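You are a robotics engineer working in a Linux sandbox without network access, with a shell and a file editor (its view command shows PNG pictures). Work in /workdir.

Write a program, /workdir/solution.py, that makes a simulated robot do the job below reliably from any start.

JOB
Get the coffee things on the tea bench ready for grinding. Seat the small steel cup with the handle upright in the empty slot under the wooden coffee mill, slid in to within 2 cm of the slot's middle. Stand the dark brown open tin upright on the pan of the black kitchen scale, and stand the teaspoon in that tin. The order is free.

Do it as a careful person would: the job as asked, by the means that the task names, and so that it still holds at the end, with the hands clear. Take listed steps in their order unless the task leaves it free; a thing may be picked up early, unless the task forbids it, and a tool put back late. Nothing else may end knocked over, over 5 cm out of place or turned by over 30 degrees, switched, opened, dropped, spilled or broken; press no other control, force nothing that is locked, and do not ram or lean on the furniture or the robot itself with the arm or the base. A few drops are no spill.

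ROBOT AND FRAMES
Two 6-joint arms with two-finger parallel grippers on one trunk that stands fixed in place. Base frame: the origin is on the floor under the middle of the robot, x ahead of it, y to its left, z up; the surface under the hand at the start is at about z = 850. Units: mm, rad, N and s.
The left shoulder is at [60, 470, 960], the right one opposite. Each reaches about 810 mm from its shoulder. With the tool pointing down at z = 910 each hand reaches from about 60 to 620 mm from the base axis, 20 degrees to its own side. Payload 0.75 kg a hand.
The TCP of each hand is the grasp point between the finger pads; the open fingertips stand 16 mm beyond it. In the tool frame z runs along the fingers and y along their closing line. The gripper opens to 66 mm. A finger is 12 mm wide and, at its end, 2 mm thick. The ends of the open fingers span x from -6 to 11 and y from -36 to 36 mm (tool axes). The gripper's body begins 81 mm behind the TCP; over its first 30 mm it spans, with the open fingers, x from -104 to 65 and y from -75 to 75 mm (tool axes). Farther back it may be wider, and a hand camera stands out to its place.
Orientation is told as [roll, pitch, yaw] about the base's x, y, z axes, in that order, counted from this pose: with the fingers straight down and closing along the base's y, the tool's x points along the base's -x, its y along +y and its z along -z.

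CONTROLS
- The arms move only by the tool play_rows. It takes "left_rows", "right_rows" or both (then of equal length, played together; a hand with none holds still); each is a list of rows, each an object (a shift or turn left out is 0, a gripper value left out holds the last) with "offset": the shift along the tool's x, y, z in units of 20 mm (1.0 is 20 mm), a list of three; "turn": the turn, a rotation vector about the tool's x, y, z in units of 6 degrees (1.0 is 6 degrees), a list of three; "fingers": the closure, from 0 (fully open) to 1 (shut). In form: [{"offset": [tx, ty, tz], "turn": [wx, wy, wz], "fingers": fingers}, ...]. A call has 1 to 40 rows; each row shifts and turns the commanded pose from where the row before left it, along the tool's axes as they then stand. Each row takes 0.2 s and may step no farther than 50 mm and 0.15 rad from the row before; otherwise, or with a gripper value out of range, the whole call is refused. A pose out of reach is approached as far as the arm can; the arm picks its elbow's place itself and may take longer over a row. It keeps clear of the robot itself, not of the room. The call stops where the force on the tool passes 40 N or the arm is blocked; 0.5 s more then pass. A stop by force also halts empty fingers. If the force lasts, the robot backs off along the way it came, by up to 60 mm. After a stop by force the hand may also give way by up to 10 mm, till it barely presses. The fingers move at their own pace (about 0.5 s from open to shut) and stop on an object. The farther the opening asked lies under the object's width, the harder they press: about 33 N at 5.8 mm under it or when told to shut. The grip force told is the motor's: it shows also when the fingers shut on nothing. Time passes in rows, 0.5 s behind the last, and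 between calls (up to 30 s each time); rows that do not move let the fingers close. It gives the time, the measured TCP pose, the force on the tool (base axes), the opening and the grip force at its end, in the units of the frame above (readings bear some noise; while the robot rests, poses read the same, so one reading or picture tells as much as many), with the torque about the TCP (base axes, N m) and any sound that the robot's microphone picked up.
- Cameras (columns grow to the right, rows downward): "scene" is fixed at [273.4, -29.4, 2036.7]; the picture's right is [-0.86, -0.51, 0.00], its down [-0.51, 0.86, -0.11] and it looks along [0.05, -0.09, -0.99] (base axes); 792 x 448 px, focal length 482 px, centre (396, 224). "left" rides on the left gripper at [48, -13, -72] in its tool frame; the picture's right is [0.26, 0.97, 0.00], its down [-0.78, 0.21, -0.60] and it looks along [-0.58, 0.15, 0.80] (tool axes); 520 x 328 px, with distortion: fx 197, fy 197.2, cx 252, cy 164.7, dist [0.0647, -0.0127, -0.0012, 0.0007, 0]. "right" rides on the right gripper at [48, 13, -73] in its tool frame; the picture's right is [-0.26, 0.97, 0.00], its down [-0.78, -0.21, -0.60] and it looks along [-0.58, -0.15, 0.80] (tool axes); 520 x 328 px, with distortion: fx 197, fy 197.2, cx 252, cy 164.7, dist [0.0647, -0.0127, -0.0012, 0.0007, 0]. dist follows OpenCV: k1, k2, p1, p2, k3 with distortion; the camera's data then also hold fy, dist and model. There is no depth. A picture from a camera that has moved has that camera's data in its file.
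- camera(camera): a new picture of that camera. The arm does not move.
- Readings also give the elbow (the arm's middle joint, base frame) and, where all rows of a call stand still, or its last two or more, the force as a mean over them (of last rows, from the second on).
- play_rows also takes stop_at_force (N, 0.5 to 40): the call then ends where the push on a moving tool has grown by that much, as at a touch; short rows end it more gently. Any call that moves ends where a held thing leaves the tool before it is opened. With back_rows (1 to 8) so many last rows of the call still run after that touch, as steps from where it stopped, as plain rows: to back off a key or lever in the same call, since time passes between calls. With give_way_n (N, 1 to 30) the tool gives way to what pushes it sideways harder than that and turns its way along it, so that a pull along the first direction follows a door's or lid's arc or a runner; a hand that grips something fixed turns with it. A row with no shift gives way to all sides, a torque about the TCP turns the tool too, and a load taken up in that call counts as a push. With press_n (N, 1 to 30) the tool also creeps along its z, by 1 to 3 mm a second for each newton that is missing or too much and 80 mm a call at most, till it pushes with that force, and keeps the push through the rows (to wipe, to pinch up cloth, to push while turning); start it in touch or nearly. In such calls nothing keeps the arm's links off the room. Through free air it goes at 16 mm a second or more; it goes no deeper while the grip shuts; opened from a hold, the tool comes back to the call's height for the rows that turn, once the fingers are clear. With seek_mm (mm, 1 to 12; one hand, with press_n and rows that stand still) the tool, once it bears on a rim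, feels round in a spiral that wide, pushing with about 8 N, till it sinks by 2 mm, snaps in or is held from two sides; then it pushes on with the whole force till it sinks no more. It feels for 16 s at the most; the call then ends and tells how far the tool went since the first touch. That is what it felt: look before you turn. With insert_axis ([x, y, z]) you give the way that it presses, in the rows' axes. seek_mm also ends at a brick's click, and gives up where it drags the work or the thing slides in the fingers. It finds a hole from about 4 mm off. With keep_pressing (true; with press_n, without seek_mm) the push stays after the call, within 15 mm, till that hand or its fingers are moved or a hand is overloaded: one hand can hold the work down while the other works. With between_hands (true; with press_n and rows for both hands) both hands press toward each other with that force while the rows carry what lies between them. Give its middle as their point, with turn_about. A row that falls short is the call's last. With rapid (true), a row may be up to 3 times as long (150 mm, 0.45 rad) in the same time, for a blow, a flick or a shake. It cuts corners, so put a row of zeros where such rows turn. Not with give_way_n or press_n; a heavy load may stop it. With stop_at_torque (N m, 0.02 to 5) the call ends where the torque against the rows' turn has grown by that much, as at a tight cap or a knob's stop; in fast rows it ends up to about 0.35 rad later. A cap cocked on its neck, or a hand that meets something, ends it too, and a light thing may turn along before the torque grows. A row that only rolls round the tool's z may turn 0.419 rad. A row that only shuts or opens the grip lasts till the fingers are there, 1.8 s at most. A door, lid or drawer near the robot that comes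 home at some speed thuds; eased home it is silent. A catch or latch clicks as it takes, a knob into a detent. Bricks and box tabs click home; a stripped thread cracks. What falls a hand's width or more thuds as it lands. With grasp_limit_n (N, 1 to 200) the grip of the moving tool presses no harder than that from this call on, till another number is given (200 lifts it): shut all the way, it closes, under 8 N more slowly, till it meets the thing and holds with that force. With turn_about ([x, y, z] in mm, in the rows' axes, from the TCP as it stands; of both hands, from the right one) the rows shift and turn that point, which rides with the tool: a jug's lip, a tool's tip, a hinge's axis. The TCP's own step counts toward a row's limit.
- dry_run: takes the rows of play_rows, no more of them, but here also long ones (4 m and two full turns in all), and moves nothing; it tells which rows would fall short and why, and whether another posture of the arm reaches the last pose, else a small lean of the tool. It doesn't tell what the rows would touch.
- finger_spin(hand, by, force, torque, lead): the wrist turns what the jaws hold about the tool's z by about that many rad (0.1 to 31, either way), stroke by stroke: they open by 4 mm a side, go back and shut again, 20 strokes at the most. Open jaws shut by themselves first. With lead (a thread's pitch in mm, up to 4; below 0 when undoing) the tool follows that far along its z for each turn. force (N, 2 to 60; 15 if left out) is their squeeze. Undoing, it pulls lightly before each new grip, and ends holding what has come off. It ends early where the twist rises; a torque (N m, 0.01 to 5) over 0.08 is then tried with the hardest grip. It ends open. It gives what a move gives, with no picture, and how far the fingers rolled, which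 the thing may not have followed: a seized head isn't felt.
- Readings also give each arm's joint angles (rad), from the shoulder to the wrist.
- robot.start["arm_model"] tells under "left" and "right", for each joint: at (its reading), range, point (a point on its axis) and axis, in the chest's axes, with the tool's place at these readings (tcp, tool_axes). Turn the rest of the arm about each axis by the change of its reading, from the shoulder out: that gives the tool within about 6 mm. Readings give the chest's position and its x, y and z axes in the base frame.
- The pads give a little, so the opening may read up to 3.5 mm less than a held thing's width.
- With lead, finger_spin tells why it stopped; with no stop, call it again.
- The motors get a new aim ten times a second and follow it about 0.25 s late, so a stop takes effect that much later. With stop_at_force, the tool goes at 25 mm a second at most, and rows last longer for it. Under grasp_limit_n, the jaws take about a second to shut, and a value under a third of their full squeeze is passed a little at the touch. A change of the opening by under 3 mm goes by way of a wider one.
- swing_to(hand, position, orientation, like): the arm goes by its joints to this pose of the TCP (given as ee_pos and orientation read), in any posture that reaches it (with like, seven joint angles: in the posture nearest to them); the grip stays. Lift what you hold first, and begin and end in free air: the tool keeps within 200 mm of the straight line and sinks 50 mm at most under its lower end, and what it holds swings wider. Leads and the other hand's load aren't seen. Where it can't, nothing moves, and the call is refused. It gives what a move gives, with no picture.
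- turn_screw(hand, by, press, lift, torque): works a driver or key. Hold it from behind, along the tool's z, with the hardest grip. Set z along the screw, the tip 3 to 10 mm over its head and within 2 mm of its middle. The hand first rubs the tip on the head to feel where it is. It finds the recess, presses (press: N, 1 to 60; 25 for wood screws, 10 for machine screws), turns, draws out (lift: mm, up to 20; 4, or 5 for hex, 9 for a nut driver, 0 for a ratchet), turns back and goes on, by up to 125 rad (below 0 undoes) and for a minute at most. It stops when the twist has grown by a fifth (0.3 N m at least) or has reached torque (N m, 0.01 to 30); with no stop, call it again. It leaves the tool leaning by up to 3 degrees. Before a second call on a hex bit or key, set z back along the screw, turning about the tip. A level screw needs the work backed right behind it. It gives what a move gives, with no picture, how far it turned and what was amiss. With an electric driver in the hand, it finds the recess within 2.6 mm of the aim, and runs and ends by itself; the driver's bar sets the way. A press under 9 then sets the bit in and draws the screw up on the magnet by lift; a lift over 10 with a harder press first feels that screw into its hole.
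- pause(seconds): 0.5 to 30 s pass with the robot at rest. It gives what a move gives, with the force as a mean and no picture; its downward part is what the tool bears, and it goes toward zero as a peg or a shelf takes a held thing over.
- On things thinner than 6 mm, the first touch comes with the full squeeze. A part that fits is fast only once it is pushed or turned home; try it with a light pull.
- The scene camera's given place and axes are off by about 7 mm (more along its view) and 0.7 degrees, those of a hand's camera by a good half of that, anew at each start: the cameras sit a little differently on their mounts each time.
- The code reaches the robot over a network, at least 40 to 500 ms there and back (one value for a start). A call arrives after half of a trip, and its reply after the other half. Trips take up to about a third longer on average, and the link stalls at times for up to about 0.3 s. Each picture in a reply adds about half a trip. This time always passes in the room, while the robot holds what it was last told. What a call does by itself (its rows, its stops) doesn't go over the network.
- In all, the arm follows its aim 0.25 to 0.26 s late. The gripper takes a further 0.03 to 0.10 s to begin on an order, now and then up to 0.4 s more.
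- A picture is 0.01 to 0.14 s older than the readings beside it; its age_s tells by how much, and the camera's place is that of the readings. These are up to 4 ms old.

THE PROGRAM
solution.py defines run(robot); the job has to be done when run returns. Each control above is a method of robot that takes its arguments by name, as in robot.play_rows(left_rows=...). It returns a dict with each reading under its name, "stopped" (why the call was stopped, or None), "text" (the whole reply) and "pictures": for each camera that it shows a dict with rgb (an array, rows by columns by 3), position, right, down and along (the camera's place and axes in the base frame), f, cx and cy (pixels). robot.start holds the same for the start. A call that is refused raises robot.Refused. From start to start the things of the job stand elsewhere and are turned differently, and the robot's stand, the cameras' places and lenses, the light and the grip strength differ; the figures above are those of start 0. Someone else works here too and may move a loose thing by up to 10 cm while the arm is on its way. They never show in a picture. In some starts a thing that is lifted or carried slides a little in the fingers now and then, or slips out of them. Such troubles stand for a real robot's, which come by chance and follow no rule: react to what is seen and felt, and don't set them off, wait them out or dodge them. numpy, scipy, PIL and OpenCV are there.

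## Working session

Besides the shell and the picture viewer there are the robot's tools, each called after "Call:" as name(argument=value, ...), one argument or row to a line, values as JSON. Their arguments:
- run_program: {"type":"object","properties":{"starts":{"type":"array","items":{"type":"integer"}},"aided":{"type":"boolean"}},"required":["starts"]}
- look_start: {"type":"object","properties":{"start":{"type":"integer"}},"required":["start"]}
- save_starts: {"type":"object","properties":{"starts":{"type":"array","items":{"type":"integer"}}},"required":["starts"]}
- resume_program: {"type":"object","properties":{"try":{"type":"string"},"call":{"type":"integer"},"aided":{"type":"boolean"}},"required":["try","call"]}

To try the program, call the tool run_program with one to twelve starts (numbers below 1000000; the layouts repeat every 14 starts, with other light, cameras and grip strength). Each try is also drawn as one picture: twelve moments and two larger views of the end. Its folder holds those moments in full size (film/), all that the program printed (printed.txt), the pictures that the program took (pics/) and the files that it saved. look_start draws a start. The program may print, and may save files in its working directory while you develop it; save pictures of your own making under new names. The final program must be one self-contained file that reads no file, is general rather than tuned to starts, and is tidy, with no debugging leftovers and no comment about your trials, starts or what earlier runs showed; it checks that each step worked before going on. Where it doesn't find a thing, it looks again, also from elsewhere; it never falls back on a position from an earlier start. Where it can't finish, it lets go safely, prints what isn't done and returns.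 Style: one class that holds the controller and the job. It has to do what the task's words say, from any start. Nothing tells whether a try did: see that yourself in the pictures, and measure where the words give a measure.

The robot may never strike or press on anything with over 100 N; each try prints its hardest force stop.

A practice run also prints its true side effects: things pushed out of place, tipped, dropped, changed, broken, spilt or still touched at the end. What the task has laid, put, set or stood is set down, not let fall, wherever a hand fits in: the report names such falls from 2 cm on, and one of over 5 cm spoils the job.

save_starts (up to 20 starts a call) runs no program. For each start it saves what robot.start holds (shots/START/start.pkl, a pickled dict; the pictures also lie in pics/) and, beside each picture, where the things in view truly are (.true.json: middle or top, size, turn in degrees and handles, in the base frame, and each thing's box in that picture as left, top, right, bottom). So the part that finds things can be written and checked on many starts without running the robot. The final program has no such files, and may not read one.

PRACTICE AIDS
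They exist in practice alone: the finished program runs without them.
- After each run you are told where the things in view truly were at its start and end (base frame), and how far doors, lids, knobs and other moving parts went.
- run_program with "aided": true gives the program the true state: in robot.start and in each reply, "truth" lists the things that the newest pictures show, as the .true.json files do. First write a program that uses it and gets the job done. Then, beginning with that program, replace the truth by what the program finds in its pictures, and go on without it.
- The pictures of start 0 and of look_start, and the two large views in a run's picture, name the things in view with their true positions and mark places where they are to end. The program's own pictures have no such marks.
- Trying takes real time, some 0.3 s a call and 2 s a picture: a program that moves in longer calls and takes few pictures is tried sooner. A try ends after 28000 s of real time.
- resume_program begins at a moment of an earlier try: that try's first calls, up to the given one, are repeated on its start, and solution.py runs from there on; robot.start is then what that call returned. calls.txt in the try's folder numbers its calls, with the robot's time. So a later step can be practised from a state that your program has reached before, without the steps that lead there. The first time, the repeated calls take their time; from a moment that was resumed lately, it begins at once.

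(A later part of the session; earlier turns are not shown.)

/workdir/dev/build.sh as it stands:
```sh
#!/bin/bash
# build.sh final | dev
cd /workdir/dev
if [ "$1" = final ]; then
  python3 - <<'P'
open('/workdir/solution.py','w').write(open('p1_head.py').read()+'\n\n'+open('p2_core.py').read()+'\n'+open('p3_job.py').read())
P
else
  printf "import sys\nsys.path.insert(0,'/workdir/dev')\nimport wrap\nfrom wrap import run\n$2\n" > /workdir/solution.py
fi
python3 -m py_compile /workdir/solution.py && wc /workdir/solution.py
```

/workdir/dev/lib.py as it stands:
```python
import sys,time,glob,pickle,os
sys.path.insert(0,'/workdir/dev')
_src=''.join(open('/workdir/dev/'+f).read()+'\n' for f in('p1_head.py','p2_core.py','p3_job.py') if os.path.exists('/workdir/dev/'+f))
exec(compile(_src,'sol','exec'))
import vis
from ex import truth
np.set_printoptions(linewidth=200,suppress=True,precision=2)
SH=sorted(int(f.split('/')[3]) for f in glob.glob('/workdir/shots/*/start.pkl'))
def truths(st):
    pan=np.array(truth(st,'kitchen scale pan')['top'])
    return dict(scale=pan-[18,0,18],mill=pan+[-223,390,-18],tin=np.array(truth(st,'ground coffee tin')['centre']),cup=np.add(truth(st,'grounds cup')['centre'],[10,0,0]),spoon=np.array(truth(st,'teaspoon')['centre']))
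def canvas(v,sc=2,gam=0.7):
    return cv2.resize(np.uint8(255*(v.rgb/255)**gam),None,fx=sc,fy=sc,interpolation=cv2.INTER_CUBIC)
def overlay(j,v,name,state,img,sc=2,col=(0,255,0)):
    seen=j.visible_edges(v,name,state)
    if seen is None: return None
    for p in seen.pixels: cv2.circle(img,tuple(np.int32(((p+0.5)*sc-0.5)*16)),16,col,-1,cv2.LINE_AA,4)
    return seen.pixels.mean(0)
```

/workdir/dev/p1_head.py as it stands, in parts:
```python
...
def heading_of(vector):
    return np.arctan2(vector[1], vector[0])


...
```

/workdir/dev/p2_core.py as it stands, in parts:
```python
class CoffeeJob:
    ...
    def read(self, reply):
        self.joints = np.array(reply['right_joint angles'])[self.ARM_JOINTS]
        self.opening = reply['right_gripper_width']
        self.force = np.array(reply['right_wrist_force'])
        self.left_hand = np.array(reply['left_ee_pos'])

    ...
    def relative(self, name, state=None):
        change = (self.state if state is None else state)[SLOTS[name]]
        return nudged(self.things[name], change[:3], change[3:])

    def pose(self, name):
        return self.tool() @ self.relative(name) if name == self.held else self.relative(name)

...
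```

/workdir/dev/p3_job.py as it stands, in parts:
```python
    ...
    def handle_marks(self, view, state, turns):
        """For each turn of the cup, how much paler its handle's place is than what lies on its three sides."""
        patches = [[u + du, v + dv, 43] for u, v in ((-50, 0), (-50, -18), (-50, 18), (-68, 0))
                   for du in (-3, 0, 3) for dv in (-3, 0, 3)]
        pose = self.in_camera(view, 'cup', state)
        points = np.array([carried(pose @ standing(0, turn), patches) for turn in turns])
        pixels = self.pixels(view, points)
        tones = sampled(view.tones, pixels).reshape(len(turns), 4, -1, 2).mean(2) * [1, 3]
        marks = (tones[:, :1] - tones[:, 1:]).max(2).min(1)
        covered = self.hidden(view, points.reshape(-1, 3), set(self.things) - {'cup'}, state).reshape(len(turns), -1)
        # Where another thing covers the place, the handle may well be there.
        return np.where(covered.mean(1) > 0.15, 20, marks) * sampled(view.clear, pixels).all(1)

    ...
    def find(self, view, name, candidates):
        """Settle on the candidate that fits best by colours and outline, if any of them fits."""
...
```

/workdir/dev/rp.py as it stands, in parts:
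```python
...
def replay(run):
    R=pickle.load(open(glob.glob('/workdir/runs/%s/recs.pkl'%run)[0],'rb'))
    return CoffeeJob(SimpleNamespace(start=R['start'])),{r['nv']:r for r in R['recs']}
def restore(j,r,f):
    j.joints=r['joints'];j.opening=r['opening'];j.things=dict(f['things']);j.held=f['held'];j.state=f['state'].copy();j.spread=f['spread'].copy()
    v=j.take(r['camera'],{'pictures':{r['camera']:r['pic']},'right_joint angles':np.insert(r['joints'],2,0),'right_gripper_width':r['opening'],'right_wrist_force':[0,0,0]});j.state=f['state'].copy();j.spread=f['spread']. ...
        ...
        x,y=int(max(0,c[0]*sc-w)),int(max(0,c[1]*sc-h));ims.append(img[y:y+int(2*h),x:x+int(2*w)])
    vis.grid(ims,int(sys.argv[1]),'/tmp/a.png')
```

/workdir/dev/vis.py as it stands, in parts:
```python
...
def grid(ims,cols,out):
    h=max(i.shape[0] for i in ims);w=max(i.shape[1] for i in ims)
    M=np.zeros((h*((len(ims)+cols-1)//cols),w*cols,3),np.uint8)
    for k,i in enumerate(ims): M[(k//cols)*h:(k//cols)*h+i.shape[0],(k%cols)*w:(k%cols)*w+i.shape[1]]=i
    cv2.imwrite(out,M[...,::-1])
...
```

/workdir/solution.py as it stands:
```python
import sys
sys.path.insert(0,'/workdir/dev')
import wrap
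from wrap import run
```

```bash
cd /workdir/dev; export OMP_NUM_THREADS=1 OPENBLAS_NUM_THREADS=1; cat > t40.py <<'P'
from rp import *
import re
# replay every hand-camera search for the cup; list the marks and fits
ims=[]
for f in sorted(glob.glob('/workdir/runs/0[2-4]*/dev.txt')):
    L=open(f).read().split('\n');nv=0;run=f.split('/')[3]
    for l in L:
        m=re.search(r'PIC v(\d+) (\w+)',l)
        if m: nv=int(m[1]);cam=m[2]
        if 'find cup' in l and 'like [1.00]' in l:
            j,R=replay(run);r=R[nv];fi=[x for x in r['finds'] if x['name']=='cup'][0];v=restore(j,r,fi)
            log=[];keep=j.fit;hm=j.handle_marks
            def fit(*a):
                o=keep(*a);P=j.relative('cup',o[1]);log.append('q%.2f@%.0f'%(o[0],np.degrees(heading_of(P[:3,0]))));return o
            def marks(view,state,turns):
                o=hm(view,state,turns);h=heading_of(j.relative('cup',state)[:3,0])
                if len(turns)>50: 
                    t=np.degrees(turns+h);t=(t+180)%360-180;log.append('marks near0 %.0f far %.0f@%.0f;'%(o[abs(t)<20].max(),o[abs(t)>=20].max(),t[abs(t)>=20][o[abs(t)>=20].argmax()]))
                else: log.append('m%.0f'%o.max())
                return o
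            j.fit=fit;j.handle_marks=marks
            j.find(v,'cup',[(1.0,j.pose('cup'))])
            print(run,nv,'hd %.0f'%np.degrees(heading_of(j.pose('cup')[:3,0])),' '.join(log))
            img=canvas(v,3);c=overlay(j,v,'cup',j.state,img,3);x,y=int(max(0,c[0]*3-160)),int(max(0,c[1]*3-160));ims.append(cv2.resize(img[y:y+320,x:x+320],(300,300)))
vis.grid(ims,4,'/tmp/a.png')
P
python3 t40.py
```

```text
026_start38 16 hd -1 q0.66@71 marks near0 42 far 22@-163; q0.74@-1 m42 q0.69@-164 m23 q0.72@-139 m16
027_start201 24 hd 2 q0.62@1 marks near0 39 far 21@-179; q0.63@2 m37 q0.61@179 m21
029_start212 17 hd 0 q0.68@139 marks near0 31 far 28@169; q0.71@0 m31 q0.69@169 m25
029_start213 16 hd 3 q0.66@3 marks near0 39 far 14@-159; q0.66@3 m39 q0.64@-164 m15
029_start219 19 hd 1 q0.81@1 marks near0 50 far 15@-173; q0.81@1 m50 q0.71@-180 m13
029_start220 19 hd -2 q0.73@-1 marks near0 39 far 17@-163; q0.73@-2 m39 q0.63@-168 m18
029_start223 21 hd 0 q0.70@1 marks near0 39 far 18@-167; q0.69@0 m39 q0.63@-163 m21
030_start223 21 hd 0 q0.70@0 marks near0 41 far 17@-177; q0.70@0 m41 q0.64@-175 m17
030_start223 40 hd -3 q0.68@-3 marks near0 39 far 20@-105; q0.68@-3 m39 q0.66@-102 m22 q0.62@-168 m19
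033_start223 19 hd 4 q0.71@5 marks near0 37 far 21@-163; q0.71@4 m37 q0.67@-164 m24
033_start225 19 hd -2 q0.69@-2 marks near0 40 far 30@-173; q0.70@-2 m40 q0.65@-175 m31
041_start318 16 hd -174 q0.63@-5 marks near0 37 far 29@-167; q0.63@-6 m37 q0.66@-173 m29
```

View /tmp/a.png

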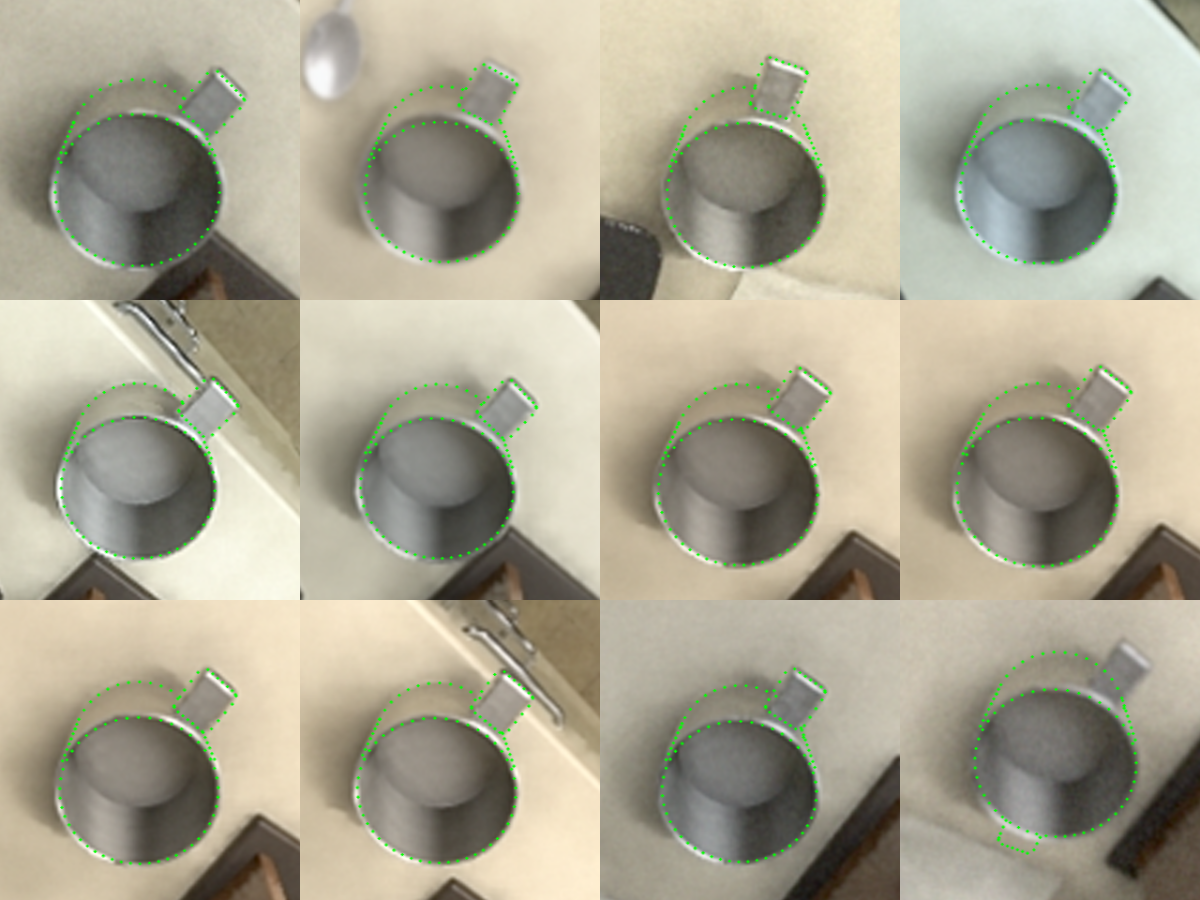

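```bash
cd /workdir/dev; ls -t t*.py | head -8 | tr '\n' ' '; for f in $(ls -t t*.py | sed -n '2,5p'); do echo; echo "## $f"; head -22 $f | cut -c1-220; done
```

```text
t40.py t34.py t33.py t32.py t31.py t24.py t30.py t29.py 
## t34.py
# the cup's true foot and top over the slot's floor, and its sideways offset, on the way in
import sys,glob,pickle,re,numpy as np
for d in sorted(glob.glob('/workdir/runs/'+sys.argv[1])):
    D=pickle.load(open(d+'/recs.pkl','rb'));o=[];mill=None
    for r in D['recs']:
        T={t['name']:t for t in r['truth'] or []}
        if 'coffee mill crank' in T: mill=T['coffee mill crank']['pivot']
        c=T.get('grounds cup')
        if c and mill and any(f['held']=='cup' for f in r['fits']) and abs(c['centre'][1]-mill[1])<25:
            o.append('%d:%d/%d/%+d'%(mill[0]-15-c['centre'][0],c['foot_top_z'][0]-862,941-c['foot_top_z'][1],c['centre'][1]-mill[1]))
    print(d[14:],*o,mill[:2])

## t33.py
# commanded against measured joints
from rp import *
def series(run):
    D=pickle.load(open('/workdir/runs/%s/recs.pkl'%run,'rb'));j=CoffeeJob(SimpleNamespace(start=D['start']));q=j.joints;C=j.forward(q);c=q;out=[]
    for k in D['calls']:
        for r in k['rows']:
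            C=C@frame(20*np.array(r.get('offset',[0,0,0.])),rotation(6*DEG*np.array(r.get('turn',[0,0,0.]))))
        if k['stopped']: C=j.forward(k['q'])
        c2,miss=j.inverse(C,k['q']);T,J=j.forward(k['q'],True);tau=J.T@np.r_[k['F'][:3]/1000,k['F'][3:]]
        out.append(dict(n=k['n'],q=k['q'],dq=k['q']-q,lag=c2-k['q'],dc=c2-c,tau=tau,held=k['held'],miss=miss,z=T[2,3],rows=len(k['rows'])));q=k['q'];c=c2
    return out
def plot(x,y,col,t):
    im=np.full((170,250,3),255,np.uint8);lo,hi=y.min(),y.max();X=(x-x.min())/(np.ptp(x)+1e-9)*230+10;Y=160-(y-lo)/(hi-lo+1e-9)*140
    z=int(160-(0-lo)/(hi-lo)*140);cv2.line(im,(0,z),(250,z),(200,200,200))
    for a,b,c in zip(X,Y,col): cv2.circle(im,(int(a),int(b)),2,[(150,150,150),(255,0,0),(0,0,255)][c],-1)
    cv2.putText(im,'%s y %.1f..%.1f'%(t,lo,hi),(2,12),0,0.42,(0,0,0));return im
if __name__=='__main__':
    ims=[]
    for run in sys.argv[1:]:
        S=series(run);dq,lag,tau=(np.array([s[k] for s in S]) for k in('dq','lag','tau'));n=np.array([s['n'] for s in S])
        col=np.where(dq>0.3*DEG,1,np.where(dq<-0.3*DEG,2,0))
        ims+=[plot(n,np.degrees(lag[:,i]),col[:,i],'lag%d'%i) for i in range(6)]+[plot(np.degrees(lag[:,i]),tau[:,i],col[:,i],'tau/lag') for i in range(6)]

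## t32.py
from rp import *
j,R=replay('023_start7');ims=[]
for nv in (23,24,27):
    r=R[nv];v=restore(j,r,[f for f in r['finds'] if f['name']=='cup'][0]);of=j.fit;L=[]
    j.fit=lambda *a:(x:=of(*a),L.append((round(x[0],2),np.int32(j.relative('cup',x[1])[:2,3]).tolist(),round(np.degrees(heading_of(j.relative('cup',x[1])[:3,0]))))))[0]
    c=j.candidates(v,'cup');j.find(v,'cup',c);del j.fit;print(nv,[round(x[0],2) for x in c],[l for l in L if l[0]>0.55]);img=canvas(v,3,0.8)
    if 'cup' in j.things: overlay(j,v,'cup',j.state,img,3)
    p=(3*j.pixels(v,carried(j.in_camera(v,None,j.state),[428,-63,880]))).astype(int);r=220
    ims.append(np.pad(img,((r,r),(r,r),(0,0)))[p[1]:p[1]+2*r,p[0]:p[0]+2*r])
vis.grid(ims,3,'/tmp/a.png')

## t31.py
from rp import *
st=vis.shot(3);j=CoffeeJob(SimpleNamespace(start=st));v=j.take('scene',st)
for n in LOOKS:
    t=time.time();c=j.candidates(v,n);t1=time.time();j.find(v,n,c);print(n,'%.1f %.1f'%(t1-t,time.time()-t1),[round(x[0],2) for x in c])
```

```bash
cd /workdir/dev; export OMP_NUM_THREADS=1 OPENBLAS_NUM_THREADS=1; grep -l "SH" t*.py | tr '\n' ' '; echo; cut -c1-260 t24.py
```

```text
t20.py t21.py t24.py t3.py t30.py t6.py 
# whole cup search on shots and recorded views
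from rp import *
from multiprocessing import Pool
cv2.setNumThreads(1)
def test(tag,j,v,pos,hd):
    oc=j.candidates;ot=j.try_place;C=[];F=[]
    j.candidates=lambda *a:(C.extend(oc(*a)),C)[1];j.try_place=lambda *a:(F.append(ot(*a)),F[-1])[1]
    j.find(v,'cup',j.candidates(v,'cup'));del j.candidates,j.try_place
    M=sorted([c[0]*f[0]**2 for c,f in zip(C,F)]+[0,0])[::-1]
    if 'cup' not in j.things: return tag,v.on_hand,-1,0,M[0],M[1]
    return tag,v.on_hand,np.linalg.norm(j.place('cup')[:2]-pos[:2]),abs((np.degrees(heading_of(j.pose('cup')[:3,0]))-hd+180)%360-180),M[0],M[1]
def shot(s):
    st=vis.shot(s);j=CoffeeJob(SimpleNamespace(start=st));v=j.take('scene',st);T=truths(st)
    for n in('scale','mill','tin'): j.find(v,n,j.candidates(v,n))
    return [test('s%d'%s,j,v,T['cup']+j.place('mill')-T['mill'],0)]
def rec(run):
    j,R=replay(run);out=[];T=None
    for nv,r in R.items():
        T=[t for t in r['truth'] or [] if t.get('name')=='grounds cup'] or T
        for f in r.get('finds',[]):
            if f['name']=='cup' and T and T[0]['centre'][2]<885:
                v=restore(j,r,f);hd=T[0]['yaw']+90;pos=np.array(T[0]['centre'])+10*level(hd*DEG)
                out.append(test(run[1:3]+'_'+run[9:]+':%d'%nv,j,v,pos,hd))
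    return out
with Pool(2) as p:
    A=sum(p.map(rec,[os.path.basename(d) for g in('02[2-9]','013','016') for d in glob.glob('/workdir/runs/%s*'%g) if os.path.exists(d+'/recs.pkl')],1)+p.map(shot,SH,1),[])
pickle.dump(A,open('/tmp/A.pkl','wb'))
for hand in(False,True):
    B=[a for a in A if a[1]==hand];G=[a for a in B if 0<=a[2]<50 and a[3]<10]
    print('hand' if hand else 'scene',len(B),'good',len(G),'merit',np.percentile([a[4] for a in G],[0,10,50]),'second/first',np.percentile([a[5]/a[4] for a in G],[50,90,100]),'hd',max(a[3] for a in G))
    print(' wrong',['%s %.0f %.0f %.2f'%(a[0],*a[2:5]) for a in B if a not in G and a[2]>=0]);print(' none',[a[0] for a in B if a[2]<0][:50])
```

```bash
cd /workdir/dev; export OMP_NUM_THREADS=1 OPENBLAS_NUM_THREADS=1; cp p3_job.py old/p3_job_041.py; sed -i 's/for u, v in ((-50, 0), (-50, -18), (-50, 18), (-68, 0))/for u, v in ((-53, 0), (-53, -18), (-53, 18), (-68, 0))/' p3_job.py; python3 t40.py; time timeout 520 python3 t24.py
```

```text
026_start38 16 hd -1 q0.66@71 marks near0 42 far 11@-154; q0.74@-1 m42
027_start201 24 hd 2 q0.62@1 marks near0 39 far 9@-179; q0.63@2 m36
029_start212 17 hd 0 q0.68@139 marks near0 32 far 10@166; q0.71@0 m33
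029_start213 16 hd 3 q0.66@3 marks near0 38 far 5@-159; q0.66@3 m38
029_start219 19 hd 1 q0.81@1 marks near0 44 far 6@-161; q0.81@1 m44
029_start220 19 hd -2 q0.73@-1 marks near0 39 far 9@-133; q0.73@-2 m39
029_start223 21 hd 0 q0.70@1 marks near0 39 far 16@-110; q0.69@0 m39 q0.65@-107 m15
030_start223 21 hd 0 q0.70@0 marks near0 41 far 16@-108; q0.70@0 m41 q0.70@-98 m17
030_start223 40 hd -3 q0.68@-3 marks near0 40 far 19@-108; q0.68@-3 m40 q0.67@-102 m19
033_start223 19 hd 4 q0.71@5 marks near0 38 far 7@-163; q0.71@4 m38
033_start225 19 hd -2 q0.69@-2 marks near0 41 far 9@-170; q0.70@-2 m41
041_start318 16 hd -6 q0.63@-5 marks near0 36 far 12@-170; q0.63@-6 m36
real	8m40.012s
user	0m0.357s
sys	0m0.038s
```

```bash
cd /workdir/dev; export OMP_NUM_THREADS=1 OPENBLAS_NUM_THREADS=1; pkill -f t24.py; time python3 t24.py
```

```text
scene 153 good 152 merit [0.14 0.19 0.31] second/first [0.2  0.5  0.65] hd 4.229801642739773
 wrong []
 none ['s134']
hand 73 good 11 merit [0.24 0.25 0.38] second/first [0.26 0.35 0.39] hd 1.8603909465284687
 wrong ['23_7:24 6 123 0.12', '23_7:27 2 177 0.19']
 none ['22_4:4', '22_4:7', '22_4:18', '22_4:19', '22_4:20', '22_4:21', '22_4:22', '22_4:25', '22_4:26', '22_4:27', '22_4:28', '22_4:29', '22_4:32', '22_4:33', '22_4:34', '22_4:35', '22_4:36', '22_4:38', '22_4:39', '22_4:45', '22_4:46', '22_4:63', '22_4:64', '22_4:71', '22_4:72', '22_4:73', '22_4:74', '22_4:75', '22_4:77', '22_4:78', '22_4:85', '22_4:86', '25_38:33', '25_38:34', '25_38:35', '25_38:36', '25_38:37', '25_38:38', '25_38:39', '25_38:61', '25_38:62', '25_38:63', '25_38:64', '25_38:65', '25_38:66', '25_38:67', '25_38:74', '25_38:75', '25_38:76', '25_38:77']
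real	7m16.313s
user	13m20.083s
sys	0m39.894s
```

```bash
cd /workdir/dev; export OMP_NUM_THREADS=1 OPENBLAS_NUM_THREADS=1; cp p3_job.py /tmp/new.py; cp old/p3_job_041.py p3_job.py; echo old; python3 t32.py; cp /tmp/new.py p3_job.py; echo new; python3 t32.py; grep -n "53, 0" p3_job.py
```

```text
old
23 [0.41, 0.32, 0.16, 0.12, 0.09, 0.07] [(np.float64(0.77), [437, -66], -2), (np.float64(0.66), [435, -68], -146), (np.float64(0.76), [436, -66], -2)]
24 [0.37, 0.33, 0.26, 0.2, 0.17, 0.15] [(np.float64(0.6), [444, -41], 87), (np.float64(0.62), [443, -43], -119), (np.float64(0.62), [435, -58], -147), (np.float64(0.65), [446, -40], -92)]
27 [0.36, 0.15, 0.11, 0.1, 0.08, 0.07] [(np.float64(0.74), [439, -60], 0), (np.float64(0.72), [435, -63], 176), (np.float64(0.73), [437, -61], 0), (np.float64(0.67), [435, -63], -106)]
new
23 [0.41, 0.32, 0.16, 0.12, 0.09, 0.07] [(np.float64(0.77), [437, -66], -2), (np.float64(0.76), [436, -66], -2)]
24 [0.37, 0.33, 0.26, 0.2, 0.17, 0.15] [(np.float64(0.6), [445, -42], 91), (np.float64(0.67), [434, -59], -124), (np.float64(0.67), [446, -40], -90), (np.float64(0.63), [436, -58], -148)]
27 [0.36, 0.15, 0.11, 0.1, 0.08, 0.07] [(np.float64(0.74), [439, -60], 0), (np.float64(0.72), [435, -62], 172), (np.float64(0.73), [436, -61], 0), (np.float64(0.67), [434, -62], -106)]
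5:        patches = [[u + du, v + dv, 43] for u, v in ((-53, 0), (-53, -18), (-53, 18), (-68, 0))
```

View /tmp/a.png

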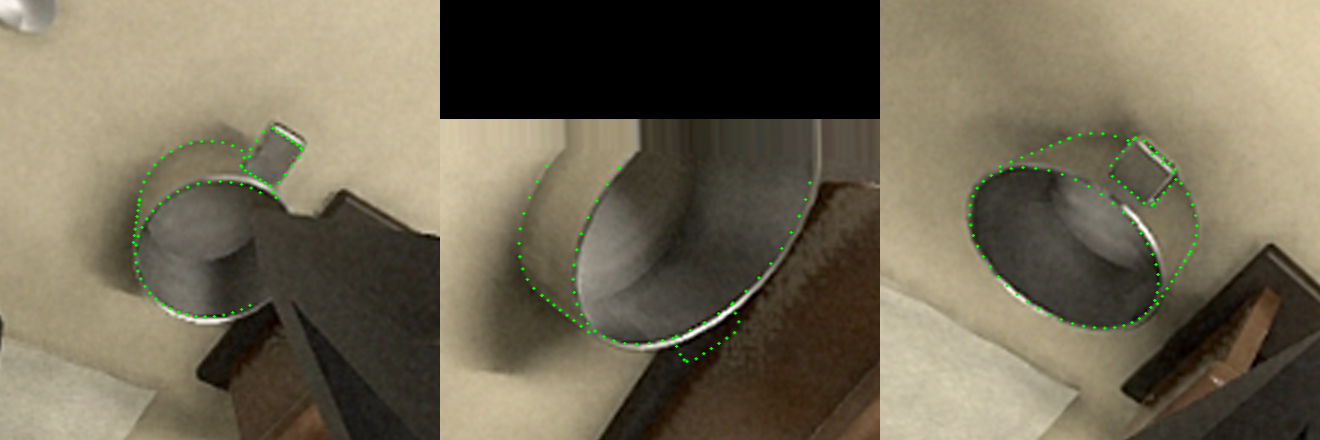

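```bash
cd /workdir/dev; ./build.sh final; awk 'length>120{print FILENAME": "FNR": "length}' /workdir/solution.py; grep -n "open(\|import\|truth\|pickle" /workdir/solution.py; cp /workdir/solution.py old/solution_042.py
```

```text
 1208  7385 60573 /workdir/solution.py
8:from types import SimpleNamespace
10:import cv2
11:import numpy as np
12:from scipy.spatial import ConvexHull
```

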